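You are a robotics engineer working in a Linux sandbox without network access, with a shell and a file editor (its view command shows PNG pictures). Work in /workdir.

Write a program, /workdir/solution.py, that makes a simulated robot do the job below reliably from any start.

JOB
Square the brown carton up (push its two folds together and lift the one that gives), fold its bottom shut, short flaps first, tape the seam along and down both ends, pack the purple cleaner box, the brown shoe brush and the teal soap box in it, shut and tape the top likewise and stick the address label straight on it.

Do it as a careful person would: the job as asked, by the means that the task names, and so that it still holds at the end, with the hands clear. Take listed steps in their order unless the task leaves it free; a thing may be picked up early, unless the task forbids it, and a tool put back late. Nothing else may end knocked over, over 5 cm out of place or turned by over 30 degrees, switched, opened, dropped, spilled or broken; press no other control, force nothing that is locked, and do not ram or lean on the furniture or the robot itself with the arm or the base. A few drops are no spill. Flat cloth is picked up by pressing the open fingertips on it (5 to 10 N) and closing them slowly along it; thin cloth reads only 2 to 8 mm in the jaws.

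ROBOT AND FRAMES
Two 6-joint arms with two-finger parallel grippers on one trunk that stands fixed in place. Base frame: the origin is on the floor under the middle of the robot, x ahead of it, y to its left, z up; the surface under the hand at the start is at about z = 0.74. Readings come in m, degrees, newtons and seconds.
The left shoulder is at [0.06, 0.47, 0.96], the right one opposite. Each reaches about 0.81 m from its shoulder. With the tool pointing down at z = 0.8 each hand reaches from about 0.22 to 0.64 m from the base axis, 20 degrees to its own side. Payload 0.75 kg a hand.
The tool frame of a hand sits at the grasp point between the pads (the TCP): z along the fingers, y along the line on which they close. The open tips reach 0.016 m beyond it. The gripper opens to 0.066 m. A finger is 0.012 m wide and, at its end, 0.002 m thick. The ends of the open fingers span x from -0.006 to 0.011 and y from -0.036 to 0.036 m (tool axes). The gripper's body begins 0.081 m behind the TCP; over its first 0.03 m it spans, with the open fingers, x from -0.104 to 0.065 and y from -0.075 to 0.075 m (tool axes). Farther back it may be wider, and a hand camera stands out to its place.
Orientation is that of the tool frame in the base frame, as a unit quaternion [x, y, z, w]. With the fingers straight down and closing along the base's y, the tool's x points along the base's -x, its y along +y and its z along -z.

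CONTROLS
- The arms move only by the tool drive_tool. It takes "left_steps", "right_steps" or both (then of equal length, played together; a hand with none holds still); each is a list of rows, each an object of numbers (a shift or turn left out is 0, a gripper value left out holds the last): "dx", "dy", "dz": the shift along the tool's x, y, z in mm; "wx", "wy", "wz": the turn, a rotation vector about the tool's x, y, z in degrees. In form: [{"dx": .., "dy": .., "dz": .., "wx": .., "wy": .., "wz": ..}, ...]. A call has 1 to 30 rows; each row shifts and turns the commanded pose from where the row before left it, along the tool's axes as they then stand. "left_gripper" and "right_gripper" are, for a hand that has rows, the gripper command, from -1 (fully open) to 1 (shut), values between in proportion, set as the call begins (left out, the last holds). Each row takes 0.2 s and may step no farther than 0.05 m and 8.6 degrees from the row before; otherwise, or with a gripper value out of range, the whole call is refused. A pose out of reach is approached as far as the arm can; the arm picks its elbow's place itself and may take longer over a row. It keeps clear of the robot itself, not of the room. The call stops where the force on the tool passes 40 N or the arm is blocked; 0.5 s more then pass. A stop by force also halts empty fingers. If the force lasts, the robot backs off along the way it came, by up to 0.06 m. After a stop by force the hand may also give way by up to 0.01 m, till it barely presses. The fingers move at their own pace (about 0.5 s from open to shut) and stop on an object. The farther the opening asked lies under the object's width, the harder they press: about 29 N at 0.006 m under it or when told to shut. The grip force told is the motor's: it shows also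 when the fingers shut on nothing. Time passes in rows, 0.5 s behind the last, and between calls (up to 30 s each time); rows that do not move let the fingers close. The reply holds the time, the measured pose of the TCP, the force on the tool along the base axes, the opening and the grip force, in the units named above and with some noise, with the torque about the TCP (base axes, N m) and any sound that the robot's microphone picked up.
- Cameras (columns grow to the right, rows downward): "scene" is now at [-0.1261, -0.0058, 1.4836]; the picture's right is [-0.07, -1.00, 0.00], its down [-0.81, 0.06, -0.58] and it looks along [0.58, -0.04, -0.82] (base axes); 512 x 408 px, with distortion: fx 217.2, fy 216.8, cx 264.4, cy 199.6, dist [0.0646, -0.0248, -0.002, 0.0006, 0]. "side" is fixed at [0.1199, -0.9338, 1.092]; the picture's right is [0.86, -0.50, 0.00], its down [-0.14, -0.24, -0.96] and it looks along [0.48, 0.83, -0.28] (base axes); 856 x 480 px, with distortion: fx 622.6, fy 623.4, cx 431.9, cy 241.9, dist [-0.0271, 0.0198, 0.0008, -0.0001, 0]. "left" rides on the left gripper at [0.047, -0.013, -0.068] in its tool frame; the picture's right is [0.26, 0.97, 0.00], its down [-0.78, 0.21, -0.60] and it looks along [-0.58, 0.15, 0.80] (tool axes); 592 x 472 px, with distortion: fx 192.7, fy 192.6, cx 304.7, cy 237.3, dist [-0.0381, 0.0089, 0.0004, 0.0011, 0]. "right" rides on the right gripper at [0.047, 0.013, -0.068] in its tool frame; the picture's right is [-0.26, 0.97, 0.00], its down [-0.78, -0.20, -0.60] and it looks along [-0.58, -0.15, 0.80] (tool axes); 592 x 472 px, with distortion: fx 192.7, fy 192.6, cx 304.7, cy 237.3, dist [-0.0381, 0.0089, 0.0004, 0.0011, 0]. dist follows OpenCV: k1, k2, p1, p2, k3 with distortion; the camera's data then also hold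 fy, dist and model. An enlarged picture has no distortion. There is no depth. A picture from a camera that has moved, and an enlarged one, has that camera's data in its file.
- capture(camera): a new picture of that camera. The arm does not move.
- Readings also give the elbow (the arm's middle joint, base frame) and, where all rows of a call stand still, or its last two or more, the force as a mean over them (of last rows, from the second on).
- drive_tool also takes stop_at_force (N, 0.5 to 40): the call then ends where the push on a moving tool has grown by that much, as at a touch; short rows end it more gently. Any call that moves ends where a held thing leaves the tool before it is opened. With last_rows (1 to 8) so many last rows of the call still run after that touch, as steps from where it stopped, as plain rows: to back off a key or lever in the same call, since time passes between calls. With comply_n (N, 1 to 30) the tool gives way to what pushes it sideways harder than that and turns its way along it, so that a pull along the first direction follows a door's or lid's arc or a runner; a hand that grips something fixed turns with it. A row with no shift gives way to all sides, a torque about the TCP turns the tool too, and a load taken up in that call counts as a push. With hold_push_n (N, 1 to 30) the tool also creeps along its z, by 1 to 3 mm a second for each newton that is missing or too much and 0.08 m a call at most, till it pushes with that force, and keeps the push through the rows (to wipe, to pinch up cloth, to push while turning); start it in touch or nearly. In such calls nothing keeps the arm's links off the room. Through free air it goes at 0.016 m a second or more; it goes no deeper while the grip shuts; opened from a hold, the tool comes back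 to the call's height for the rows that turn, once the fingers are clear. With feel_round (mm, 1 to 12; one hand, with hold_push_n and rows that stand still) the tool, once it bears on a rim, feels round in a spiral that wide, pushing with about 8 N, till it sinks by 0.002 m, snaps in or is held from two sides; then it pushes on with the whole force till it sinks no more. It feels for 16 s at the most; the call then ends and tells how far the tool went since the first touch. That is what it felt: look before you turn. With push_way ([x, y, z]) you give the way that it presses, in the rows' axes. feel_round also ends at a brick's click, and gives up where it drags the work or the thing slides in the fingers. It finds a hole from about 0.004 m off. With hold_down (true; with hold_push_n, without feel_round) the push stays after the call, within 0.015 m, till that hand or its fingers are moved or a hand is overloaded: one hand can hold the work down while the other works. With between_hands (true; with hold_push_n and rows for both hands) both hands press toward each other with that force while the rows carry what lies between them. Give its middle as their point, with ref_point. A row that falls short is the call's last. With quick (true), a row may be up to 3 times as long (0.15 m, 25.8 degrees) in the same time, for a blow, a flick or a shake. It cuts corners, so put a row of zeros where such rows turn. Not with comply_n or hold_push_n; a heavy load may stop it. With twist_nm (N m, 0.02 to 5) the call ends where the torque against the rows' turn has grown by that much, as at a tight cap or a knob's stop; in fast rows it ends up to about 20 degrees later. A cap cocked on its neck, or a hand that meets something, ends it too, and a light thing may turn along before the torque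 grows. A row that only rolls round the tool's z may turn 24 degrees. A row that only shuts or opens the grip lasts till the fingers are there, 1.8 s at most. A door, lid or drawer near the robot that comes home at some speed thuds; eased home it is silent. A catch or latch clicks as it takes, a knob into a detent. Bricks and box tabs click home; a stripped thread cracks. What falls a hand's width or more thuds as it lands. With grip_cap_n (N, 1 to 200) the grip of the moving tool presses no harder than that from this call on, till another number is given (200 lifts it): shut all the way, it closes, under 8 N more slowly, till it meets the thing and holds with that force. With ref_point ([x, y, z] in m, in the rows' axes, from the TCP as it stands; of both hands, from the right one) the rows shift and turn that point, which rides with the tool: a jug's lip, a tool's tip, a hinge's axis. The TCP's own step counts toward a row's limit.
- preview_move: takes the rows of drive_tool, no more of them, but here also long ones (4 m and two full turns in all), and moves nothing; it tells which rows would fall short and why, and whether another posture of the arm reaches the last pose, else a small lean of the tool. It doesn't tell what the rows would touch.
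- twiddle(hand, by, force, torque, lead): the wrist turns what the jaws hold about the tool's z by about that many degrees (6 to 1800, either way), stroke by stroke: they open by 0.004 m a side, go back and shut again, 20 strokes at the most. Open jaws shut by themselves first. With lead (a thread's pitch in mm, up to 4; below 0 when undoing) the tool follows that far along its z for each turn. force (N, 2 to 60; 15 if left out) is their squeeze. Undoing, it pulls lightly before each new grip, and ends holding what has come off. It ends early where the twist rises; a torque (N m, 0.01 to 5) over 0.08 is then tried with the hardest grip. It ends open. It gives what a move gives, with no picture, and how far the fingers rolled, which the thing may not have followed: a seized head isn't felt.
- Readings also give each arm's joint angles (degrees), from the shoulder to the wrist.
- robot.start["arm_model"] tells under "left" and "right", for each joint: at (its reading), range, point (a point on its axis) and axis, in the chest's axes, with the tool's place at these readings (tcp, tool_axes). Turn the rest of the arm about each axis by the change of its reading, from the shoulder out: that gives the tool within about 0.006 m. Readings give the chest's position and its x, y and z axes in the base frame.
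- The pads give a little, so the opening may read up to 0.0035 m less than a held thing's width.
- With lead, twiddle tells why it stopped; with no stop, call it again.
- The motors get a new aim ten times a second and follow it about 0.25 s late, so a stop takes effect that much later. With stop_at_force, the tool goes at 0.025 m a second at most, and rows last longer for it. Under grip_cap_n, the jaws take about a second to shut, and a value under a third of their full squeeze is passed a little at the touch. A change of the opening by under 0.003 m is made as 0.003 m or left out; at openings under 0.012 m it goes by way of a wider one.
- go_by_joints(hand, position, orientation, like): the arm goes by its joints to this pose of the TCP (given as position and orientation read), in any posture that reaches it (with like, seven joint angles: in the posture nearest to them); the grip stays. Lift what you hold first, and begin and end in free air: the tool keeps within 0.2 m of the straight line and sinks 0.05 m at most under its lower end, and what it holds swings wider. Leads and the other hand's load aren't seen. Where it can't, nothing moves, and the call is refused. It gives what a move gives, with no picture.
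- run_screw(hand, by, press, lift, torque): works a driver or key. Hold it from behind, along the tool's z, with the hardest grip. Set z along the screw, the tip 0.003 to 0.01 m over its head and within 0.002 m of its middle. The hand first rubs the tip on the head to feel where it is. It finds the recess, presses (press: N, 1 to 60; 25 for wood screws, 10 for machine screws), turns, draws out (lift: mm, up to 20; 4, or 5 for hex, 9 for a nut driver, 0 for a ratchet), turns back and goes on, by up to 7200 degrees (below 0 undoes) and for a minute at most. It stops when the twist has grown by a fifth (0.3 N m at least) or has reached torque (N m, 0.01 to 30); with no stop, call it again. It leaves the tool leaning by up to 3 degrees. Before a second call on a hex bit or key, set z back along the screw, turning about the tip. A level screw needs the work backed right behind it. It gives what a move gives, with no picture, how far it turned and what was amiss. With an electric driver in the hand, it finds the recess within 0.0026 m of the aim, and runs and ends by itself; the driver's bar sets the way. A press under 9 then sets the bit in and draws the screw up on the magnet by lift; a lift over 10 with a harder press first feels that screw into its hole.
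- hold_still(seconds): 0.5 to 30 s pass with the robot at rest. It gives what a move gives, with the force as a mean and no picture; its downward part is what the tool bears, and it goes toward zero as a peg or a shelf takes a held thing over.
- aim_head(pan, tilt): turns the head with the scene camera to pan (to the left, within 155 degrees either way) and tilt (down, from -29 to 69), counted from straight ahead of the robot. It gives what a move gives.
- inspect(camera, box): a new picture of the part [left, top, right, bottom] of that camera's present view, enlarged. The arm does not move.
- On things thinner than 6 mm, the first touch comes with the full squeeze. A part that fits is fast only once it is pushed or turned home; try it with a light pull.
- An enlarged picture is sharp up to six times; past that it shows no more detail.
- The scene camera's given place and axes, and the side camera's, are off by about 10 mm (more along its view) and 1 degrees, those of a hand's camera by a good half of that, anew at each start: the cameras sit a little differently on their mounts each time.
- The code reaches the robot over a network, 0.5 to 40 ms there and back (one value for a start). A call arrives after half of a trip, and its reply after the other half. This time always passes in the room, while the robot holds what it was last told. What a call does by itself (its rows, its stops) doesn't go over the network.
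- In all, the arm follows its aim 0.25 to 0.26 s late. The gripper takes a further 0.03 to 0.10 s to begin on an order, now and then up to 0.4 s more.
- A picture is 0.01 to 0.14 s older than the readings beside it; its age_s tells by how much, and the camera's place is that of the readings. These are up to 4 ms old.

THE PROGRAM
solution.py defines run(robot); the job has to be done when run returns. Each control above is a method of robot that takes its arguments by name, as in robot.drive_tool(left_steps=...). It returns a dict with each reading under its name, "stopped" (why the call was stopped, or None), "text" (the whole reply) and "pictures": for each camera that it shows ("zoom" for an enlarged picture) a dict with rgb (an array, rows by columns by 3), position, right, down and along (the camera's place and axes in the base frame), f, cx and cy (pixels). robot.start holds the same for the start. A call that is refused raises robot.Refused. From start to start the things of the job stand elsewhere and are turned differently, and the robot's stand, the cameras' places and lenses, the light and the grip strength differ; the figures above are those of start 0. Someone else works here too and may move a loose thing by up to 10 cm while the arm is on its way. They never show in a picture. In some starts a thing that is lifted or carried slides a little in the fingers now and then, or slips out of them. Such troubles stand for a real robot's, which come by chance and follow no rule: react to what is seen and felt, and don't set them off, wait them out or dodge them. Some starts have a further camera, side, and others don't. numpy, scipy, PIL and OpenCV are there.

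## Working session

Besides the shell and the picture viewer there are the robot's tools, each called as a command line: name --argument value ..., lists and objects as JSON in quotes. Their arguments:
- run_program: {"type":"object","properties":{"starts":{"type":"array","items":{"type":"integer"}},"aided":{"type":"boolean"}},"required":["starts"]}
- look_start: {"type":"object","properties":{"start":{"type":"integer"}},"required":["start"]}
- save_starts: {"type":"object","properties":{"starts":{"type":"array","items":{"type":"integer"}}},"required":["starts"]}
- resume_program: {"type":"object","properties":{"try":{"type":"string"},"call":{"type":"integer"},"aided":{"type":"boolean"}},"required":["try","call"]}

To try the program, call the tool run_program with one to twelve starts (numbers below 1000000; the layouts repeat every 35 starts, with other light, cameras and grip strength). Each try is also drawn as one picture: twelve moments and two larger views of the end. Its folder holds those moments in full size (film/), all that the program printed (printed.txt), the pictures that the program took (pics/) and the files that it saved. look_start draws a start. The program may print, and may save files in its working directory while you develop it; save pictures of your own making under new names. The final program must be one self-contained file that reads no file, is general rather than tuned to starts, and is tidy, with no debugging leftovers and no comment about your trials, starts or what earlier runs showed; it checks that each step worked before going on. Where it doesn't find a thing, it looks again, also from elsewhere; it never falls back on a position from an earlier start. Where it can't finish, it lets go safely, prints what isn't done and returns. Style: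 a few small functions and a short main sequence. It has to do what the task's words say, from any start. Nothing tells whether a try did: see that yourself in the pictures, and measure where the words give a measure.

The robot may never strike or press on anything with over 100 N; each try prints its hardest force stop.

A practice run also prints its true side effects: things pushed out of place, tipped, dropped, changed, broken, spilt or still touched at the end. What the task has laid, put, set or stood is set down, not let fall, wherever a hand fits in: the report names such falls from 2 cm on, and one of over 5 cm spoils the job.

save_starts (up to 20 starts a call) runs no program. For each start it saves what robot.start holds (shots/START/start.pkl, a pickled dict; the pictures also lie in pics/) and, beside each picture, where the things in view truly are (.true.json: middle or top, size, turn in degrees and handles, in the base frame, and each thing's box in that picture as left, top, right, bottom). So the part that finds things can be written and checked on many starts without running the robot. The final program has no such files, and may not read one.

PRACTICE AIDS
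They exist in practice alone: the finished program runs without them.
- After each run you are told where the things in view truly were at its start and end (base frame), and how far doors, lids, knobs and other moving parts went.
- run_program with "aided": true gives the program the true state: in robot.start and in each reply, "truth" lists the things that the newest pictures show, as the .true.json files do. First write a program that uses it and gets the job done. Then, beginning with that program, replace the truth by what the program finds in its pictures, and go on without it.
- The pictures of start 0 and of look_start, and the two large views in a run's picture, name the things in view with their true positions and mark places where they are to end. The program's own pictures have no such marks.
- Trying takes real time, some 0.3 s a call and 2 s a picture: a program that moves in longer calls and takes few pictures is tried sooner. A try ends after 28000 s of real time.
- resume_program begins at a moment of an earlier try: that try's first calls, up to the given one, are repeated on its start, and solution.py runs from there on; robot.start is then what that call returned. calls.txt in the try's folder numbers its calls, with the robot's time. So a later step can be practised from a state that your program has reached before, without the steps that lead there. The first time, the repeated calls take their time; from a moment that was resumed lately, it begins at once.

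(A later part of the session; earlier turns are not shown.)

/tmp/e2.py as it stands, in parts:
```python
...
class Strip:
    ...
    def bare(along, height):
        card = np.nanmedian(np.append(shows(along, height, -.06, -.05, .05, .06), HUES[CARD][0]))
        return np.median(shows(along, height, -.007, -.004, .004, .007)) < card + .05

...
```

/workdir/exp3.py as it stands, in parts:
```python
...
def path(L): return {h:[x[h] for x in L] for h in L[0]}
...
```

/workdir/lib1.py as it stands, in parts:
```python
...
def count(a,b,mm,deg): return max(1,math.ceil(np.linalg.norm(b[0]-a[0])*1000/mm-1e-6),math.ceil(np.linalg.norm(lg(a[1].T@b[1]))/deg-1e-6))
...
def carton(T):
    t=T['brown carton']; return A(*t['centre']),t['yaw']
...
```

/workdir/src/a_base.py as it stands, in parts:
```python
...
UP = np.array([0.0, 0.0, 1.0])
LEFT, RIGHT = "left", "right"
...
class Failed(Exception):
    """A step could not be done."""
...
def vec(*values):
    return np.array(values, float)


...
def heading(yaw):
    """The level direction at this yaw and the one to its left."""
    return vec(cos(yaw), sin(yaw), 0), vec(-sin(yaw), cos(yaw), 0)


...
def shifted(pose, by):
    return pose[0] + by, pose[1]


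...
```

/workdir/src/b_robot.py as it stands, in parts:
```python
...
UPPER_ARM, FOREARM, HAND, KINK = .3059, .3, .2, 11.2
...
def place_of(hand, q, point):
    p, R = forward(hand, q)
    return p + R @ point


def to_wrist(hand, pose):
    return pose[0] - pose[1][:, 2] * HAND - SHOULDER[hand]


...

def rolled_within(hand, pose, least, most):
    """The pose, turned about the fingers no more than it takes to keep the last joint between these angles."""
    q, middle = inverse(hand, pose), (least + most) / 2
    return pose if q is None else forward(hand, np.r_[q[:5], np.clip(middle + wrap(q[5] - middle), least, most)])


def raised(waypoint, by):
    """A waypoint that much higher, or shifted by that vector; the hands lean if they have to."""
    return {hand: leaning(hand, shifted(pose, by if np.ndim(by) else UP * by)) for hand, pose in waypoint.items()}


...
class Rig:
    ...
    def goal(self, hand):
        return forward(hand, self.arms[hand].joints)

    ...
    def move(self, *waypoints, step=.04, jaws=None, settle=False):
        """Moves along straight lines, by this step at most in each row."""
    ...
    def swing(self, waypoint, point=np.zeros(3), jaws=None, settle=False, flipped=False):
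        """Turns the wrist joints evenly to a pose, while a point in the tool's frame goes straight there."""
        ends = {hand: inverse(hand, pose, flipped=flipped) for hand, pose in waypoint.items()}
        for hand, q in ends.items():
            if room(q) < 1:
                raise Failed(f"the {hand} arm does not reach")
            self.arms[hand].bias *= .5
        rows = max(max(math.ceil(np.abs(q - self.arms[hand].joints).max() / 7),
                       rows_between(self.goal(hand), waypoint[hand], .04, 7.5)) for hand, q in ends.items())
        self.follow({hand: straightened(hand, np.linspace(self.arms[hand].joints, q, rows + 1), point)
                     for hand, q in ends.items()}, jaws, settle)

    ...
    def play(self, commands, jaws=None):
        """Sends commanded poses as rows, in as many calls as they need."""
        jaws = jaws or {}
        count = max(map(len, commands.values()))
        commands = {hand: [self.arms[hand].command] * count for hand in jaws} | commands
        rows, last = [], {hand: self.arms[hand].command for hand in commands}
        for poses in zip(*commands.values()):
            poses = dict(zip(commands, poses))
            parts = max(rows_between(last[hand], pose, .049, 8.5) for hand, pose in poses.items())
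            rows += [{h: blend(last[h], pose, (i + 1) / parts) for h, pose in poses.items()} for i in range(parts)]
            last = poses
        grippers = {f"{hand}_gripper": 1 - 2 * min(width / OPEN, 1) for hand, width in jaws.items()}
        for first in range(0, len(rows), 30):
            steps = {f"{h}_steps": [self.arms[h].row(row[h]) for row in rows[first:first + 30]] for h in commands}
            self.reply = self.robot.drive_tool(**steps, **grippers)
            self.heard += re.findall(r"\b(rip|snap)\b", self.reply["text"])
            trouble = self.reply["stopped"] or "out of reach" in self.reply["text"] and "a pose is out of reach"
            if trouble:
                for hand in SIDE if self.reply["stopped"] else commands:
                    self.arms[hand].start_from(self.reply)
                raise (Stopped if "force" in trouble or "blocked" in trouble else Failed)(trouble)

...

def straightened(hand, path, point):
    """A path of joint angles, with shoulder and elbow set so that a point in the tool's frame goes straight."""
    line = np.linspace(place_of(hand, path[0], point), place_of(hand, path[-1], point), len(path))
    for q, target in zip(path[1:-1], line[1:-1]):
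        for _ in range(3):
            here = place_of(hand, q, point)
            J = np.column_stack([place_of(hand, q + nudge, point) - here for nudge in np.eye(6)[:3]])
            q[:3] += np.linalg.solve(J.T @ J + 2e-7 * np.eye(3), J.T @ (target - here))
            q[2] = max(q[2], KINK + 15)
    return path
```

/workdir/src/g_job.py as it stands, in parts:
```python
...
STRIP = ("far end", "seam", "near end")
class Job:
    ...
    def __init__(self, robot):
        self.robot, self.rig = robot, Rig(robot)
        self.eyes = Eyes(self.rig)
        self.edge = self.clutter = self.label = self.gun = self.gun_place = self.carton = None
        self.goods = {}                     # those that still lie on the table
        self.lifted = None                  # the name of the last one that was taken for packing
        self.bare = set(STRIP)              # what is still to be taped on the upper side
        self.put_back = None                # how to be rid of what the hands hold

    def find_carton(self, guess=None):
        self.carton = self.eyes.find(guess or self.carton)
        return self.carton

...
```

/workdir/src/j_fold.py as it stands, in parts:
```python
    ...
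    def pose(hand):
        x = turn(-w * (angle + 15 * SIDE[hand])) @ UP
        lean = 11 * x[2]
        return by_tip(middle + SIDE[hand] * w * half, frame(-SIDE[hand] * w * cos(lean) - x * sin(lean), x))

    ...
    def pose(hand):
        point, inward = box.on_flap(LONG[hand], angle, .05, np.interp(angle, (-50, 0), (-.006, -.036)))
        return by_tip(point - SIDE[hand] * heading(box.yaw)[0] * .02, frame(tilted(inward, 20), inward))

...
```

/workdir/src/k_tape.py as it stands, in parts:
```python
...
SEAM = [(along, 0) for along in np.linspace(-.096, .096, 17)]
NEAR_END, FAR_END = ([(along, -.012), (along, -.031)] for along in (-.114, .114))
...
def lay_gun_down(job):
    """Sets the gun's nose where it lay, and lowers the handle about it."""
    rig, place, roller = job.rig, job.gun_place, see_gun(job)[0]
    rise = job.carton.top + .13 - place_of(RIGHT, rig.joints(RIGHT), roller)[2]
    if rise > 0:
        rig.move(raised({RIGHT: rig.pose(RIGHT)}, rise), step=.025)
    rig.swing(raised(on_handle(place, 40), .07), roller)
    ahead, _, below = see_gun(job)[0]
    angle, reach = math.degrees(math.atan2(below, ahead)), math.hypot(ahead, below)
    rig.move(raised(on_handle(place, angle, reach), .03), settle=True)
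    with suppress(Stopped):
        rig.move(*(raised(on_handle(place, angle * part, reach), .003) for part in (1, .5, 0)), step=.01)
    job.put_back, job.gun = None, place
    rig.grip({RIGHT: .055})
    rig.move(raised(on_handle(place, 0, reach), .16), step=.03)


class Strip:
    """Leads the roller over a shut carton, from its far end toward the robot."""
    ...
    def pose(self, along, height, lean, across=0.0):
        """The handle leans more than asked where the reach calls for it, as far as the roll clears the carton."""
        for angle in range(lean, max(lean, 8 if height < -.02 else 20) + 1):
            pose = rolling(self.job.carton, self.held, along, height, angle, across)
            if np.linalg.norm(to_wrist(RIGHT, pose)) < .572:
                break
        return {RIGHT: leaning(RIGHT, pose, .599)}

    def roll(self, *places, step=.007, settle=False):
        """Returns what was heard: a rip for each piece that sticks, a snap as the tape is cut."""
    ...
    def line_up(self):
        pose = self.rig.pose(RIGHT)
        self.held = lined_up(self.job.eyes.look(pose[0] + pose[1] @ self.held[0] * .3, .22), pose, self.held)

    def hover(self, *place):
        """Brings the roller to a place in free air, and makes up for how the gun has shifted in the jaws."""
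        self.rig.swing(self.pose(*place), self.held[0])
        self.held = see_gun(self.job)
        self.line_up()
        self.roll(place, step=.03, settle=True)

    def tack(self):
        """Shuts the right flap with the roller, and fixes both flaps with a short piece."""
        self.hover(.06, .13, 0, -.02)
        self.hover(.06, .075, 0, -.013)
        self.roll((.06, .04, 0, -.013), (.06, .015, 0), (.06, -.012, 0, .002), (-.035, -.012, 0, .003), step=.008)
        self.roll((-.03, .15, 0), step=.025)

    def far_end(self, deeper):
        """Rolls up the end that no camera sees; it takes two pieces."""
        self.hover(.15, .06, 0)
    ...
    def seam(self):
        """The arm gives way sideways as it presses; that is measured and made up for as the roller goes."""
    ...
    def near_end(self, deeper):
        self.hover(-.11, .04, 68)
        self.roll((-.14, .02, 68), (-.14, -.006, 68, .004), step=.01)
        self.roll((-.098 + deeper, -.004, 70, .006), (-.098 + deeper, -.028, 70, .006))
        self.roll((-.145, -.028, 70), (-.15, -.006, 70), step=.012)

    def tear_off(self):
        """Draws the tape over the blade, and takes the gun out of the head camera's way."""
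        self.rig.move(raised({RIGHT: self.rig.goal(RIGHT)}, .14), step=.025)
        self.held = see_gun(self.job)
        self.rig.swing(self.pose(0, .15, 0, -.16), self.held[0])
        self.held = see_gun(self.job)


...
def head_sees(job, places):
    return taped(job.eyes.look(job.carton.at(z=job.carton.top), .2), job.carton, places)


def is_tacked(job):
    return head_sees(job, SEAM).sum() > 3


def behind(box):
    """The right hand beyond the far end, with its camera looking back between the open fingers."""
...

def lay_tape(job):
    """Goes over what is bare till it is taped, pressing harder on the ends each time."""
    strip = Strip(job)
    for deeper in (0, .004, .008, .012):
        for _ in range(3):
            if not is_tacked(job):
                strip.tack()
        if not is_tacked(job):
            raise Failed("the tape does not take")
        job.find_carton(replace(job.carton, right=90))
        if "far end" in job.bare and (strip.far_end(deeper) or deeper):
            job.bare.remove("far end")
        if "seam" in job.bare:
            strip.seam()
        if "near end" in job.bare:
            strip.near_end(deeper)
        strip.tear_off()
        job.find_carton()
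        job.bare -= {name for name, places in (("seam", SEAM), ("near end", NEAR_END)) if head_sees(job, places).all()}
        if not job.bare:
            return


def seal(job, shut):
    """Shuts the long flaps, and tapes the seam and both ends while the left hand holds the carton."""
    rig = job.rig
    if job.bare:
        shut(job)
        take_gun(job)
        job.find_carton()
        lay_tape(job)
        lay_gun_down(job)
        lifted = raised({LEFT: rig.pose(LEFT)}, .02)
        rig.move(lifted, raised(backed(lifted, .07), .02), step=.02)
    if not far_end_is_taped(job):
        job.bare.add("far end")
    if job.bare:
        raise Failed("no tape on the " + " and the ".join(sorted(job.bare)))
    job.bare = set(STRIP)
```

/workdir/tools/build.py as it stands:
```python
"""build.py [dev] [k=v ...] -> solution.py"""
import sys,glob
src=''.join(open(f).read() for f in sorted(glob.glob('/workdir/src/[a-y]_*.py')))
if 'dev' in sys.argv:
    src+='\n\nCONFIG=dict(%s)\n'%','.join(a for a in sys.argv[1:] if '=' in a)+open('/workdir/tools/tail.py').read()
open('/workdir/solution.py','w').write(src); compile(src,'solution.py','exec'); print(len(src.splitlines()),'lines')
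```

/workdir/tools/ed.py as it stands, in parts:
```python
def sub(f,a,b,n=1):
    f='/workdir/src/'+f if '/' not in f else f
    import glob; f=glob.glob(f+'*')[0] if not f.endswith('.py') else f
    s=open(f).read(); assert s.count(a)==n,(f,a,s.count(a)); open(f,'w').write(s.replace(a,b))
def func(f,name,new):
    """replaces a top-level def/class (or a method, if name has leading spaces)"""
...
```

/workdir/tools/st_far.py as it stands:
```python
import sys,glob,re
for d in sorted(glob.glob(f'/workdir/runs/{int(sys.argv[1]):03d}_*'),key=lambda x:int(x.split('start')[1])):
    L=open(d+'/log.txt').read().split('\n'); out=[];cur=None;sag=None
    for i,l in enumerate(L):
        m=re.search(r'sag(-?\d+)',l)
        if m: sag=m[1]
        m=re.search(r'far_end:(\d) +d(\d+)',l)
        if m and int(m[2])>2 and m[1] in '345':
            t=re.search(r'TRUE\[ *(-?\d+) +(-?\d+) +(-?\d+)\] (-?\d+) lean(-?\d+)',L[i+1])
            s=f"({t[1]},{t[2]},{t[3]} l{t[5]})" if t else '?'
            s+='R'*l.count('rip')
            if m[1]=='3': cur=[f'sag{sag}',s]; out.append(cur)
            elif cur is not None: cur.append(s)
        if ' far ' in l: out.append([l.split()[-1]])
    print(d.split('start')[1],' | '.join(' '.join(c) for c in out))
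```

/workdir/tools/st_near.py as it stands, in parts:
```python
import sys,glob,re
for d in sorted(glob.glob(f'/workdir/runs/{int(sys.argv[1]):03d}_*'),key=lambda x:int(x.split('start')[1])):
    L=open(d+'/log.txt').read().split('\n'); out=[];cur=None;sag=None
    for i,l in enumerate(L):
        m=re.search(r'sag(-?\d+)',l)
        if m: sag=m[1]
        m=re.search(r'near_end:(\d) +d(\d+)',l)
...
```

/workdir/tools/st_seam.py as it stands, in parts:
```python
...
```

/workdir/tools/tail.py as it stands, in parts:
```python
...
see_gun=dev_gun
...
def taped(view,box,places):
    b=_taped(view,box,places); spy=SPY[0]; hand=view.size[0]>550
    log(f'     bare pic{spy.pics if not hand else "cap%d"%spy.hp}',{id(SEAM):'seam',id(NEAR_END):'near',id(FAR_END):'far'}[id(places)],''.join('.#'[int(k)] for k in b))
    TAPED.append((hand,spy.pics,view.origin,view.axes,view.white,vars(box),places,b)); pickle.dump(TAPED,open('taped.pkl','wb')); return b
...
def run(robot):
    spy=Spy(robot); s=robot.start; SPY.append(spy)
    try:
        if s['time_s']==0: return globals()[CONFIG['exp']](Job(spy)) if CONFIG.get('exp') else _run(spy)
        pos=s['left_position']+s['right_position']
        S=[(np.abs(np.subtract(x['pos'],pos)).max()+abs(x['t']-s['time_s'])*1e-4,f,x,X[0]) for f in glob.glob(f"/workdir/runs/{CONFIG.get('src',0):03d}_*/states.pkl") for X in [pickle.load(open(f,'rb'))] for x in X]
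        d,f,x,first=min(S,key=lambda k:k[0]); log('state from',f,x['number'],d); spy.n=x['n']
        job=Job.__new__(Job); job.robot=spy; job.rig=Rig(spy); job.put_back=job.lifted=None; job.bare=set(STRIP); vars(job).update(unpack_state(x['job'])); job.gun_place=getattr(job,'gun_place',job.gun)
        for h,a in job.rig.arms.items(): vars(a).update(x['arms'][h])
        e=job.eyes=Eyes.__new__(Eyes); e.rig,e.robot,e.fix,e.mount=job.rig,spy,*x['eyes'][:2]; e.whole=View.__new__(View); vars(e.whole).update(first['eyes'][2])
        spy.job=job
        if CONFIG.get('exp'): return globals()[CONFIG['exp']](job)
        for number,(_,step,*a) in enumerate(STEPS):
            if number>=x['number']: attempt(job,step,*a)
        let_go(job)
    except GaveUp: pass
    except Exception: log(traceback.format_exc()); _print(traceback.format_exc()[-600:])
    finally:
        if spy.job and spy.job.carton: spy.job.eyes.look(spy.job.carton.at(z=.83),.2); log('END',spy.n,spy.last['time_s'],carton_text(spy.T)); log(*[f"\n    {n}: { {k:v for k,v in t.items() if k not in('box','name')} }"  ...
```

```bash
cd /workdir/runs; for s in "0 271" "14 198" "14 463"; do set -- $s; echo "--- $1"; grep -B14 -A8 "^ *$2 " 084_start$1/log.txt | sed -E 's/ +/ /g; s/ bb9.*//' | grep -v "tried:3" | cut -c1-150; done
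```

```text
--- 0
 257 361.0 tack:3 d1 R[ 0 0 -4] w22 F10 
 258 366.8 tack:4 d26 R[ 1 -2 22] w22 F13 heard: rip 
 roller pic69 TRUE[-40 -11 11] -1 lean-1
 260 368.9 tack:6 d8 R[ 0 -2 -3] w22 F18 heard: snap, rip 
 roller pic70 TRUE[-36 -12 147] -3 lean-2
 find pic71 tape:10 carton (0.356 -0.077 -17) err[ 5 -6 0] | c[ 0.351 -0.072 0.861] yaw-18.9 uz0.00 vz-1.00 th88
 263 371.0 far_end:2 d7 R[-1 -2 -6] w22 F20 
 roller pic72 TRUE[147 -7 52] -3 lean-2
 gun cap9 sag11 skew1 roller[0.191 0.033 0.03 ] [ 1 -3 4]
 line pic73 [145 -12 56] -4 > [145 -15 56] -4 TRUE[147 -5 52] -3 lean-2
 267 372.2 far_end:2 d2 R[ 1 -2 -4] w22 F21 
 roller pic74 TRUE[152 4 53] 0 lean-1
 269 373.0 far_end:2 d1 R[ 0 0 -2] w22 F10 
 270 373.7 far_end:2 d1 R[-1 0 1] w22 F11 
 271 375.8 far_end:3 d4 R[1 0 6] w0 F1 heard: thud stopped in row 4 (right hand): the held thing left the tool
 pic75 c[ 0.348 -0.072 0.861] yaw-19.4 uz0.00 vz-1.00 th88
!! seal_bottom: stopped in row 4 (right hand): the held thing left the tool; the commanded po
 278 385.1 shut_long_flaps:3 d3 L[0 1 1] w66 F10 R[-1 1 0] w66 F10 
--- 14
 184 263.4 shut_long_flaps:5 d1 L[-2 -1 -4] w66 F18 R[-1 1 -2] w66 F5 
 185 264.1 shut_long_flaps:5 d1 L[-1 1 -4] w66 F13 R[-1 0 -2] w66 F7 
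 186 266.4 shut_long_flaps:6 d9 L[10 3 12] w66 F18 R[3 2 6] w66 F12 
 187 268.4 hold_shut:3 d7 L[ 3 -5 19] w66 F16 R[3 4 8] w66 F13 
 188 273.9 hold_shut:6 h0 
 189 275.8 hold_shut:7 d7 L[ 1 -16 33] w66 F32 
 190 277.5 hold_shut:8 d6 R[-2 3 2] w66 F11 
 find pic49 hold_shut:9 carton (0.354 -0.078 -20) right62 err[-2 -4 0] | c[ 0.355 -0.074 0.861] yaw-21.1 uz0.00 vz-1.00 th88
 192 282.3 take_gun:2 d21 R[ 0 3 -1] w55 F12 
 find pic50 take_gun:2 tape gun (0.473 -0.583 20) err[-8 8] 0 z0.769 tilt0 0.2s
 194 283.5 take_gun:3 d2 R[0 0 1] w55 F5 
 195 284.6 take_gun:4 d3 R[0 0 1] w55 F5 
 196 285.9 take_gun:5 d4 R[0 0 1] w55 F6 
 197 287.2 take_gun:6 d3 R[-1 0 0] w22 F9 
 198 289.6 take_gun:8 d11 R[ 2 1 -99] w0 F2 stopped in row 7 (right hand): the held thing left the tool
!! seal_bottom: stopped in row 7 (right hand): the held thing left the tool; the commanded po
 204 298.4 shut_long_flaps:3 d3 L[-1 -1 0] w66 F14 R[-1 0 0] w66 F10 
 205 300.8 shut_long_flaps:4 d9 L[-2 -1 -4] w66 F18 R[ 0 -1 -4] w66 F5 
--- 14
 449 566.0 near_end:1 d1 R[-1 0 -1] w22 F13 
 450 568.1 near_end:2 d8 R[-2 0 -1] w22 F2 
 roller pic136 TRUE[-149 -6 -8] 1 lean66
 452 571.1 near_end:3 d12 R[-9 2 0] w23 F8 heard: rip, rip 
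 roller pic137 TRUE[-125 -10 -45] 0 lean62
 454 573.3 near_end:4 d8 R[ 0 0 -1] w23 F13 
 roller pic138 TRUE[-169 -14 -20] -1 lean63
 456 575.2 tear_off:2 d7 R[ 0 -1 -2] w23 F11 heard: snap 
 gun cap25 sag25 skew4 roller[0.192 0.049 0.065] [ 5 -16 -4]
 458 580.4 tear_off:4 d21 R[-1 -1 -3] w22 F11 
 gun cap26 sag28 skew3 roller[0.188 0.046 0.07 ] [ -6 -24 -5]
 find pic139 tape:18 carton (0.358 -0.066 -21) err[-1 -4 2] | c[ 0.359 -0.062 0.859] yaw-21.5 uz-0.00 vz-1.00 th90
 bare pic140 set()
 gun cap27 sag28 skew3 roller[0.189 0.046 0.068] [ -6 -24 -5]
 463 587.3 lay_gun_down:6 d30 R[13 33 59] w0 F5 heard: thud stopped in row 26 (right hand): the held thing left the tool
!! seal_bottom: stopped in row 26 (right hand): the held thing left the tool; the commanded p
!! Not done: shut and tape the bottom; turn it over; open the top; pack the cleaner box; pack
END 469 594.7 c[ 0.351 -0.075 0.861] yaw-23.2 uz0.00 vz-1.00 th90
```

```bash
cd /workdir/runs; grep -H -B1 '^!!' 085_start*/log.txt | grep -v "^--" | grep -v "start17\|start6/" | sed -E 's/ +/ /g; s/\/log.txt//' | cut -c1-200; cat ../src/i_erect.py
```

```text
085_start0- roller pic146 TRUE[-126 2 -36] 0 lean64 bb90 bt90 ft90
085_start0:!! seal_top: a pose is out of reach
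085_start11- 370 514.2 take_good:15 d3 L[1 0 0] w0 F8 
085_start11:!! pack: the jaws did not close on the thing
085_start13- bare piccap47 far ##
085_start13:!! seal_top: no tape on the near end
085_start14- bare piccap24 far ##
085_start14:!! seal_bottom: no tape on the near end
085_start4- 94 116.7 take_good:17 d7 L[-1 0 -9] w0 F6 stopped in row 7 (left hand): the held thing left the tool
085_start4:!! park: stopped in row 7 (left hand): the held thing left the tool; the commanded pose is no


# ------------------------------------------------------------------ squaring the carton and standing it up

def both(pose_of):
    return {hand: pose_of(hand) for hand in SIDE}


def pressing_flat(sleeve, hands):
    """Fingertips on the flat carton: the right ones on its middle, or those of each hand near a fold."""
    places = {LEFT: (-.08, 210), RIGHT: (.17, 270)} if LEFT in hands else {RIGHT: (.085, 270)}
    return {hand: leaning(hand, by_tip(sleeve.at(along, 0, TABLE + .013), frame(-UP, heading(sleeve.yaw + roll)[0])))
            for hand, (along, roll) in places.items()}


def slide_flat(job):
    """Slides the flat carton to where both folds are free; it takes both hands to turn it."""
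    rig, spot = job.rig, squaring_spot(job)
    for _ in range(5):
        if job.find_carton().is_at(spot, .012, 7):
            return
        upright = all(-pressing_flat(s, SIDE)[LEFT][1][2, 2] > cos(19) for s in (job.carton, spot))
        jaws = {LEFT: 0, RIGHT: OPEN} if upright and abs(job.carton.yaw - spot.yaw) > 5 else {RIGHT: OPEN}
        sleeve = job.approach(job.carton, lambda s: raised(pressing_flat(s, jaws), .1), jaws=jaws)
        clear_of_feeder = replace(sleeve.toward(spot, .3), x=spot.x + (sleeve.x - spot.x) * .3)
        rig.move(raised(pressing_flat(sleeve, jaws), .025))
        lift = rig.touch(pressing_flat(sleeve, jaws))
        rig.move(*(pushing({hand: shifted(pose, UP * lift[hand]) for hand, pose in pressing_flat(s, jaws).items()},
                           -10 * UP) for s in (sleeve, clear_of_feeder, spot)), step=.015)
        rig.move(raised(pressing_flat(spot, jaws), .14))
        job.carton = spot
    if not job.find_carton().is_at(spot, .025, 10):
        raise Failed("the flat carton does not slide to its place")


def at_fold(sleeve, hand, tilt, along, height):
    """The shut left fingers, or the lower of the open right ones, pointing at a fold of the lying carton."""
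    u, v = heading(sleeve.yaw)
    R = frame(tilted(SIDE[hand] * u, tilt), -v)
    return by_tip(sleeve.at(along, 0, TABLE + height) + R[:, 1] * (OPEN / 2 if hand == RIGHT else 0), R)


def shearing(sleeve, shear, lift, slack=0.0):
    """The left hand as a stop at one fold, and the right one on the arc of the fold that gives."""
    tilt, along, height = (np.interp(shear, (18, 40, 60, 90, 100, 108, 124), values) for values in (
        (40, 40, 45, 62, 62, 62, 62), (-.104, -.109, -.114, -.114, -.12, -.17, -.28),
        (.0025, .0025, .004, .03, .03, .07, .14)))
    radius, press = np.interp(shear, (15, 60), (.15, .146)) + slack, np.interp(shear, (15, 40, 70), (.01, .006, .002))
    return {LEFT: at_fold(sleeve, LEFT, tilt, along, height + lift[LEFT]),
            RIGHT: at_fold(sleeve, RIGHT, 35, HALF_LENGTH + radius * cos(shear) - press,
                           .004 + radius * sin(shear) + lift[RIGHT])}


def beside_folds(sleeve, height):
    return {LEFT: at_fold(sleeve, LEFT, 40, -.128, height), RIGHT: at_fold(sleeve, RIGHT, 35, .278, height)}


def square_up(job):
    """Pushes the folds together, lifts the right one, and bends the carton past square, as it springs back."""
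    rig = job.rig
    if job.find_carton(replace(job.carton, shear=job.carton.shear + 1)).shear < 12:
        job.carton = replace(job.carton, shear=2)
        slide_flat(job)
    sleeve = job.approach(job.carton, lambda s: beside_folds(s, .1), jaws={LEFT: 0, RIGHT: OPEN})
    rig.move(beside_folds(sleeve, .025))
    lift, first = rig.touch(beside_folds(sleeve, 0)), min(sleeve.shear, 80)
    rig.move(beside_folds(sleeve, .012 + .15 * sin(first - 2)) | {LEFT: beside_folds(sleeve, .01)[LEFT]}, step=.02)
    sleeve = sleeve.moved(-heading(sleeve.yaw)[0] * .02)        # it is pushed up against the left hand
    rig.move(shearing(sleeve, first, lift, .04), step=.015, settle=True)
    rig.move(*(shearing(sleeve, first + more, lift) for more in (0, 5, 10, 16, 23)), step=.007)
    if rig.lag(LEFT) + rig.lag(RIGHT) > .026:
        raise Failed("the folds do not give")
    job.carton = replace(sleeve, shear=60)
    rig.move(*(shearing(sleeve, shear, lift) for shear in range(36, 141, 8) if shear > first + 23), step=.018)
    rig.wait(12)
    rig.move(*({RIGHT: shearing(sleeve, shear, lift, slack)[RIGHT]} for shear, slack in (
        (128, .014), (115, .024), (100, .03), (85, .04), (65, .09))), step=.025)
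    if not 80 < job.find_carton(replace(sleeve, shear=90)).shear < 104:
        raise Failed("the carton is not square")


def pinching(pivot, yaw, upright, dip, back=0.0):
    """Both hands on the short bottom flaps of the carton, turned up so far about the far edge of its front wall."""
    u, v, up = (rot_z(yaw) @ rot_x(-upright)).T
    middle, way = pivot - v * (HALF_TUBE + .095 + back) + up * (.079 + back), v * cos(dip) - up * sin(dip)
    return both(lambda hand: by_tip(middle - SIDE[hand] * u * .112, frame(way + SIDE[hand] * u * .2, -up)))


def far_edge(sleeve):
    return sleeve.at(HALF_WIDTH * cos(sleeve.shear), HALF_TUBE)


def standing(sleeve, spot, dip, part):
    """The hands part of the way to standing the carton at this spot; it rocks upright from there."""
    pivot = far_edge(sleeve) * (1 - part) + spot.at(0, -.079) * part + UP * .025
    return pinching(pivot, sleeve.toward(spot, part).yaw, 79 * part, dip)


def best_dip(sleeve, spot):
    """How steeply the hands are to point down: enough to keep off the robot's platform, and within their reach."""
    def margin(dip):
        poses = [*pinching(far_edge(sleeve), sleeve.yaw, 0, dip).items(), *standing(sleeve, spot, dip, 1).items()]
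        return min(.012, *(min(off_platform(pose), spare_reach(hand, pose)) for hand, pose in poses))

    return max(range(24, 66, 2), key=margin)


def stand_up(job):
    """Stands the carton on its top flaps."""
    rig, spot = job.rig, Box(job.edge + .105, 0, -90)
    if isinstance(job.carton, Box):
        return

    def before_flaps(sleeve, back):
        return pinching(far_edge(sleeve), sleeve.yaw, 0, best_dip(sleeve, spot), back)

    rig.move(at_least(rig.poses(), 1.0))
    sleeve = job.approach(job.carton, lambda s: raised(before_flaps(s, .035), .12), jaws=dict.fromkeys(SIDE, .04))
    rig.move(before_flaps(sleeve, .035), settle=True)
    rig.move(before_flaps(sleeve, 0), step=.012, settle=True)
    rig.take(SIDE, .001, .014)
    dip = best_dip(sleeve, spot)
    path = [standing(sleeve, spot, dip, part) for part in np.linspace(0, 1, 7)]
    job.put_back = lambda: rig.move(path[0], raised(path[0], -.02), step=.02)
    rig.move(*path, step=.025, settle=True)
    job.put_back, job.carton = None, spot
    with suppress(Stopped):
        rig.move(raised(path[-1], -.022), step=.005)
    rig.grip(dict.fromkeys(SIDE, .04))
    rig.move(raised(standing(sleeve, spot, min(dip, 36), 1), .045), step=.02)
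    job.find_carton()
```

```bash
cd /workdir/tools; cat ed.py; grep -n "class Stopped" -A3 ../src/a_base.py; grep -n "Stopped" ../src/*.py | grep -v "^../src/a_\|^../src/b_"; cat > e1.py <<'E'
from ed import *
sub('b_','''                raise (Stopped if "force" in trouble or "blocked" in trouble else Failed)(trouble)''',
'''                raise (Failed if "left the tool" in trouble else Stopped)(trouble)''')
func('b_','straightened','''def straightened(hand, path, point):
    """A path of joint angles on which a point in the tool's frame goes straight, unless that stretches the arm."""
    line = np.linspace(place_of(hand, path[0], point), place_of(hand, path[-1], point), len(path))
    least_bend = min(KINK + 35, path[0][2], path[-1][2])
    for q, target in zip(path[1:-1], line[1:-1]):
        for joints in (3, 3, 3, 2):
            here = place_of(hand, q, point)
            J = np.column_stack([place_of(hand, q + nudge, point) - here for nudge in np.eye(6)[:joints]])
            q[:joints] += np.linalg.solve(J.T @ J + 2e-7 * np.eye(joints), J.T @ (target - here))
            q[2] = max(q[2], least_bend)
    return path
''')
sub('b_','''def rolled_within(''','''def drawn_in(hand, pose, span=.57):
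    """The pose, shifted on its level toward the shoulder till the arm is no longer stretched."""
    d = to_wrist(hand, pose)
    return shifted(pose, vec(*d[:2], 0) * min(0, math.sqrt(max(span ** 2 - d[2] ** 2, 0)) / math.hypot(*d[:2]) - 1))


def rolled_within(''')
sub('g_','''        self.put_back = None ''','''        self.passes = 0                     # how often the gun has gone over that side
        self.roller_error = 0.0             # how much lower the gun's roller is than the arm makes out
        self.put_back = None ''')
sub('k_','''        rig.move(raised({RIGHT: rig.pose(RIGHT)}, rise), step=.025)''',
'''        rig.move({RIGHT: drawn_in(RIGHT, shifted(rig.pose(RIGHT), UP * rise))}, step=.025)''')
sub('k_','''self.held, along, height, angle, across)''','''self.held, along, height + self.job.roller_error, angle, across)''')
func('k_','    tack','''    def tack(self):
        """Shuts the right flap with the roller, and fixes both with a short piece; feels the top's height by it."""
        self.hover(.06, .13, 0, -.02)
        self.hover(.06, .075, 0, -.013)
        self.roll((.06, .04, 0, -.013), (.06, .015, 0), (.06, -.012, 0, .002), (-.035, -.012, 0, .003), step=.008)
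        roller = place_of(RIGHT, self.rig.joints(RIGHT), see_gun(self.job)[0])
        self.job.roller_error = np.clip(roller[2] - self.job.carton.top - .01, -.02, .008)
        self.roll((-.03, .15, 0), step=.025)
''')
func('k_','    far_end','''    def far_end(self, again):
        """Rolls up the end that the head does not see; returns whether both pieces were heard to stick."""
        along, top = .089 - .004 * again, .006 + .002 * again
        self.hover(.15, .06, 0)
        self.roll((.147, -.036, -4), step=.035, settle=True)
        heard = self.roll((along, -.036, -8), (along, top, -8), (.116, top + .006, -5), (.116, .035, 0))
        self.job.find_carton()
        return heard.count("rip") > 1
''')
func('k_','    seam','''    def seam(self, again):
        """The arm gives way sideways as it presses; that is measured and made up for as the roller goes."""
        give, w, first = .006, heading(self.job.carton.yaw)[1], .093 + .005 * (again % 2)
        self.hover(first, .035, 0)
        for along in np.linspace(first, -.097, 5):
            self.roll((along, -.011 - .002 * again, 0, np.interp(along, (.05, .09), (.006, .002)) - give), step=.008)
            self.line_up()
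            (p, R), (goal, aimed) = self.rig.pose(RIGHT), self.rig.goal(RIGHT)
            give = np.clip((p - goal + (R - aimed) @ self.held[0]) @ w, 0, .012)
        self.roll((-.097, .03, 0), step=.012)
''')
func('k_','    near_end','''    def near_end(self, again):
        """The roller has to meet the wall just under its edge; each further try aims a little differently."""
        height, across = ((-.008, .006), (-.016, .003), (-.002, .009), (-.022, .006))[again]
        self.hover(-.11, .04, 68)
        self.roll((-.142, .02, 68), (-.14, height, 68, across - .002), step=.01)
        self.roll((-.098 + .002 * again, height + .002, 70, across), (-.098 + .002 * again, -.028, 70, across))
        self.roll((-.136, -.024, 70), (-.14, -.006, 70), step=.012)
''')
sub('k_','''def is_tacked(job):
    return head_sees(job, SEAM).sum() > 3


''','')
func('k_','lay_tape','''def tack_down(job, strip):
    for _ in range(4):
        if head_sees(job, SEAM[:13]).sum() > 3:
            return job.find_carton(replace(job.carton, right=90))
        strip.tack()
    raise Failed("the tape does not take")


def lay_tape(job):
    """Goes over what is bare till it is taped."""
    strip = Strip(job)
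    tack_down(job, strip)
    for _ in range(4):
        again, job.passes = job.passes % 4, job.passes + 1
        if "far end" in job.bare and (strip.far_end(again) or job.passes > 1):
            job.bare.remove("far end")
        if "seam" in job.bare:
            strip.seam(again)
        if "near end" in job.bare:
            strip.near_end(again)
        strip.tear_off()
        job.find_carton()
        job.bare -= {name for name, places in (("seam", SEAM), ("near end", NEAR_END)) if head_sees(job, places).all()}
        if not job.bare:
            return
''')
sub('k_','''    job.bare = set(STRIP)''','''    job.bare, job.passes = set(STRIP), 0''')
E
PYTHONPATH=. python e1.py
sed -i "s/{id(SEAM):'seam',id(NEAR_END):'near',id(FAR_END):'far'}\[id(places)\]/{id(SEAM):'seam',id(NEAR_END):'near',id(FAR_END):'far'}.get(id(places),'tack')/; s/job.bare=set(STRIP); vars/job.bare=set(STRIP); job.passes=0; job.roller_error=0.; vars/" tail.py
python build.py dev tries=4 'snap="far_end near_end tack"'; python fake.py 5 x 2>&1 | tail -5; sed -n '/^def shut_long_flaps/,$p' ../src/j_fold.py
```

```text
def sub(f,a,b,n=1):
    f='/workdir/src/'+f if '/' not in f else f
    import glob; f=glob.glob(f+'*')[0] if not f.endswith('.py') else f
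    s=open(f).read(); assert s.count(a)==n,(f,a,s.count(a)); open(f,'w').write(s.replace(a,b))
def func(f,name,new):
    """replaces a top-level def/class (or a method, if name has leading spaces)"""
    import glob,re; f=glob.glob('/workdir/src/'+f+'*')[0]; s=open(f).read(); ind=len(name)-len(name.lstrip()); name=name.strip()
    m=re.search(r'^'+' '*ind+r'(def|class) '+name+r'\b',s,re.M); assert m,name
    e=re.search(r'\n+(?= {0,%d}\S)'%ind,s[m.end():]); end=m.end()+e.start() if e else len(s.rstrip('\n'))
    if new: s=s[:m.start()]+new.strip('\n')+s[end:]
    else: s=s[:m.start()]+s[end:].lstrip('\n')
    open(f,'w').write(s)
28:class Stopped(Failed):
29-    """A move ended because the hand pushed too hard."""
30-
31-
../src/h_goods.py:69:    with suppress(Stopped):
../src/i_erect.py:127:    with suppress(Stopped):
../src/j_fold.py:135:    with suppress(Stopped):
../src/k_tape.py:51:    with suppress(Stopped):
../src/k_tape.py:77:        except Stopped:                     # a stop also ends the left hand's push
../src/l_label.py:58:    with suppress(Stopped):
2096 lines
park: the cleaner box did not get to its place
park: the cleaner box did not get to its place
park: the cleaner box did not get to its place
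park: the cleaner box did not get to its place
Not done: clear the work place; square the carton up; stand it on its top flaps; fold the 
def shut_long_flaps(job):
    """Folds the long flaps over short ones that stay down by themselves."""
    rig = job.rig
    rig.move(outward(job.carton, rig.poses(), .05), jaws=dict.fromkeys(SIDE, OPEN))
    box = job.approach(job.carton, lambda b: folding(b, -30, radius=.15))
    rig.move(folding(box, -18), settle=True)
    rig.move(*(folding(box, angle) for angle in (5, 20, 40, 60)), step=.013)
    hold_shut(job, box)


def spit(box, height, angle, half):
    """Both open hands end-on against the long walls, with the carton turned over by this angle."""
    w = heading(box.yaw)[1]
    middle = box.at(z=TABLE + height) - turn(-w * angle) @ UP * .016

    def pose(hand):
        x = turn(-w * (angle + 15 * SIDE[hand])) @ UP
        lean = 11 * x[2]
        return by_tip(middle + SIDE[hand] * w * half, frame(-SIDE[hand] * w * cos(lean) - x * sin(lean), x))

    return both(pose)


def squeezing(box, height, angle):
    w, touching = heading(box.yaw)[1], spit(box, height, angle, .079)
    return both(lambda hand: pushing(touching, -SIDE[hand] * w * 15)[hand])


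def turn_over(job):
    """Squeezes the carton between the hands and rolls it onto its taped bottom."""
    if not job.carton.legs:
        return
    rig, spot, height = job.rig, work_spot(job, legs=False), job.carton.middle - TABLE
    box = job.approach(job.carton, lambda b: spit(b, height + .1, 0, .115), jaws=dict.fromkeys(SIDE, OPEN))
    rig.move(spit(box, height, 0, .1), settle=True)
    rig.move(squeezing(box, height, 0), step=.006)
    angles = np.linspace(0, 180, 13)
    heights = np.interp(angles, (0, 25, 110, 145, 180), (.145, .195, .195, .16, .09))
    rig.move(*(squeezing(box.toward(spot, min(1, angle / 70)), height, angle) for angle, height in zip(angles, heights)),
             step=.02)
    job.carton = spot
    with suppress(Stopped):
        rig.move(squeezing(spot, .072, 180), step=.015)
        rig.move(squeezing(spot, .056, 180), step=.004)
    rig.move(spit(spot, .056, 180, .092), spit(spot, .13, 180, .098), spit(spot, .2, 180, .12), step=.025)
    job.find_carton(spot)


def spreading(box, angle):
    def pose(hand):
        point, inward = box.on_flap(LONG[hand], angle, .05, np.interp(angle, (-50, 0), (-.006, -.036)))
        return by_tip(point - SIDE[hand] * heading(box.yaw)[0] * .02, frame(tilted(inward, 20), inward))

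    return both(pose)


def open_top(job):
    """Bends both long top flaps outward, to let the hand in."""
    rig = job.rig
    box = job.approach(job.carton, lambda b: raised(spreading(b, 0), .07), jaws=dict.fromkeys(SIDE, 0))
    rig.move(spreading(box, 0), settle=True)
    rig.move(*(spreading(box, angle) for angle in np.linspace(0, -95, 8)), step=.018)
    rig.wait(3)
    rig.move(spreading(box, -60), raised(spreading(box, -50), .12))
    rig.swing({RIGHT: (vec(.3, box.y - .3, 1.0), DOWN)})
    box = job.find_carton(replace(box, left=-45, right=-45))
    if max(box.left, box.right) > -25:
        raise Failed("the long flaps did not stay open")


def on_short_flaps(box, angle):
    """The shut fingers on the short top flaps, each hand leaning to its own side."""
    w, off = heading(box.yaw)[1], np.interp(angle, (60, 115), (.005, -.002))

    def pose(hand, tilt, off):
        point, inward = box.on_flap(SHORT[hand], angle, .052, off)
        x = SIDE[hand] * w
        return leaning(hand, by_tip(point, frame(tilted(inward, tilt) * cos(20) - x * sin(20), x)))

    return {LEFT: pose(LEFT, np.interp(angle, (0, 90), (35, 28)), off),
            RIGHT: pose(RIGHT, 0, off + np.interp(angle, (0, 60), (.008, 0)))}


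def crease_top(job):
    rig = job.rig
    box = job.approach(job.carton, lambda b: raised(outward(b, on_short_flaps(b, -15), .02, SHORT), .06),
                       jaws=dict.fromkeys(SIDE, 0))
    rig.move(on_short_flaps(box, -15), settle=True)
    rig.move(*(on_short_flaps(box, angle) for angle in np.linspace(0, 115, 7)), step=.015)
    rig.wait(6)
    rig.move(on_short_flaps(box, 90), raised(on_short_flaps(box, 80), .06), step=.03)
    box = job.find_carton(replace(box, near=68, far=68))
    if min(box.near, box.far) < 35:
        raise Failed("the short flaps did not fold in")


def wedge(box):
    """The open right hand holding both short top flaps down: one with its far tip, one with its near finger."""
    u, w = heading(box.yaw)
    R = turn(u * 8) @ frame(tilted(u, 28), w)
    pose = by_tip(box.at(.055, -.025, box.middle + .044) - R[:, 1] * np.sign(R[:, 1] @ u) * OPEN / 2, R)
    return {RIGHT: rolled_within(RIGHT, pose, -163, 0)}


def shut_top(job):
    """Folds the left long flap over the short ones while they are held down, then the right one."""
    rig, box = job.rig, job.find_carton()
    if box.left > 0:
        return shut_long_flaps(job)
    rig.move(outward(box, outward(box, raised(rig.poses(), .02), .04), .02, SHORT))
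    rig.swing(folding(box, -55, [LEFT], .17), jaws={LEFT: OPEN})
    box = job.approach(box, lambda b: raised(wedge(b), .07), jaws={RIGHT: OPEN})
    rig.move(folding(box, -72, [LEFT], .11) | raised(wedge(box), .04), settle=True)
    rig.move(raised(wedge(box), -.006), step=.008)
    rig.move(*(folding(box, angle, [LEFT]) for angle in (-60, -40, -20, 0, 20, 40, 55)), step=.016)
    rig.move(*(outward(box, backed(wedge(box), back), out) for back, out in ((.06, .01), (.13, .05))), step=.025)
    rig.swing(folding(box, -45, [RIGHT], .17))
    rig.move(folding(box, -72, [RIGHT], .11))
    rig.move(*(folding(box, angle, [RIGHT]) for angle in (-60, -40, -20, 0, 20, 40, 55)), step=.02)
    hold_shut(job, box)
```

```bash
cd /workdir
cat tools/sm.py | head -30
```

```text
"""sm.py RUN : one paragraph a start"""
import sys,glob,re,numpy as np
for d in sorted(glob.glob(f'/workdir/runs/{int(sys.argv[1]):03d}_start*')):
    L=open(d+'/log.txt').read().split('\n'); step=None; out=[]; n=0; edge=''
    for l in L:
        if l.startswith('== '): step=l.split()[1]
        m=re.match(r' *(\d+) +[\d.]+ ',l)
        if m: n=m.group(1)
        if l.startswith('fix'): edge=l.split('edge')[1][:6]
        if l.startswith('!!') and 'Not done' not in l: out.append(f'[{step}@{n}] {l[3:75]}')
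        if 'bare pic' in l and 'set()' not in l: out.append(f'[{step}@{n}] '+l.strip())
        if 'Error' in l: out.append(l)
    end=next((l for l in L if l.startswith('END')),''); T={}
    for l in L[L.index(end):] if end else []:
        m=re.match(r' +([^:]+): (\{.*\})',l)
        if m: T[m.group(1)]=eval(m.group(2))
    y=re.search(r'yaw(-?[\d.]+)',end); lab=T.get('address label'); txt=''
    if lab and y:
        c=np.array(re.search(r'c\[(.*?)\]',end).group(1).split(),float); a=np.radians(float(y.group(1))); r=np.array(lab['centre'])-c
        txt=f"label dyaw {(lab['yaw']-float(y.group(1)))%180-90:.0f} at {1e3*(r[0]*np.cos(a)+r[1]*np.sin(a)):.0f},{1e3*(r[1]*np.cos(a)-r[0]*np.sin(a)):.0f} z{lab.get('foot_top_z')}"
    print(d.split('_')[-1],'edge'+edge,'step',step,'GAVE UP' if any('Not done' in l for l in L) else '',' '.join(end.split()[1:3]),txt)
    for o in out: print('    ',o)
```

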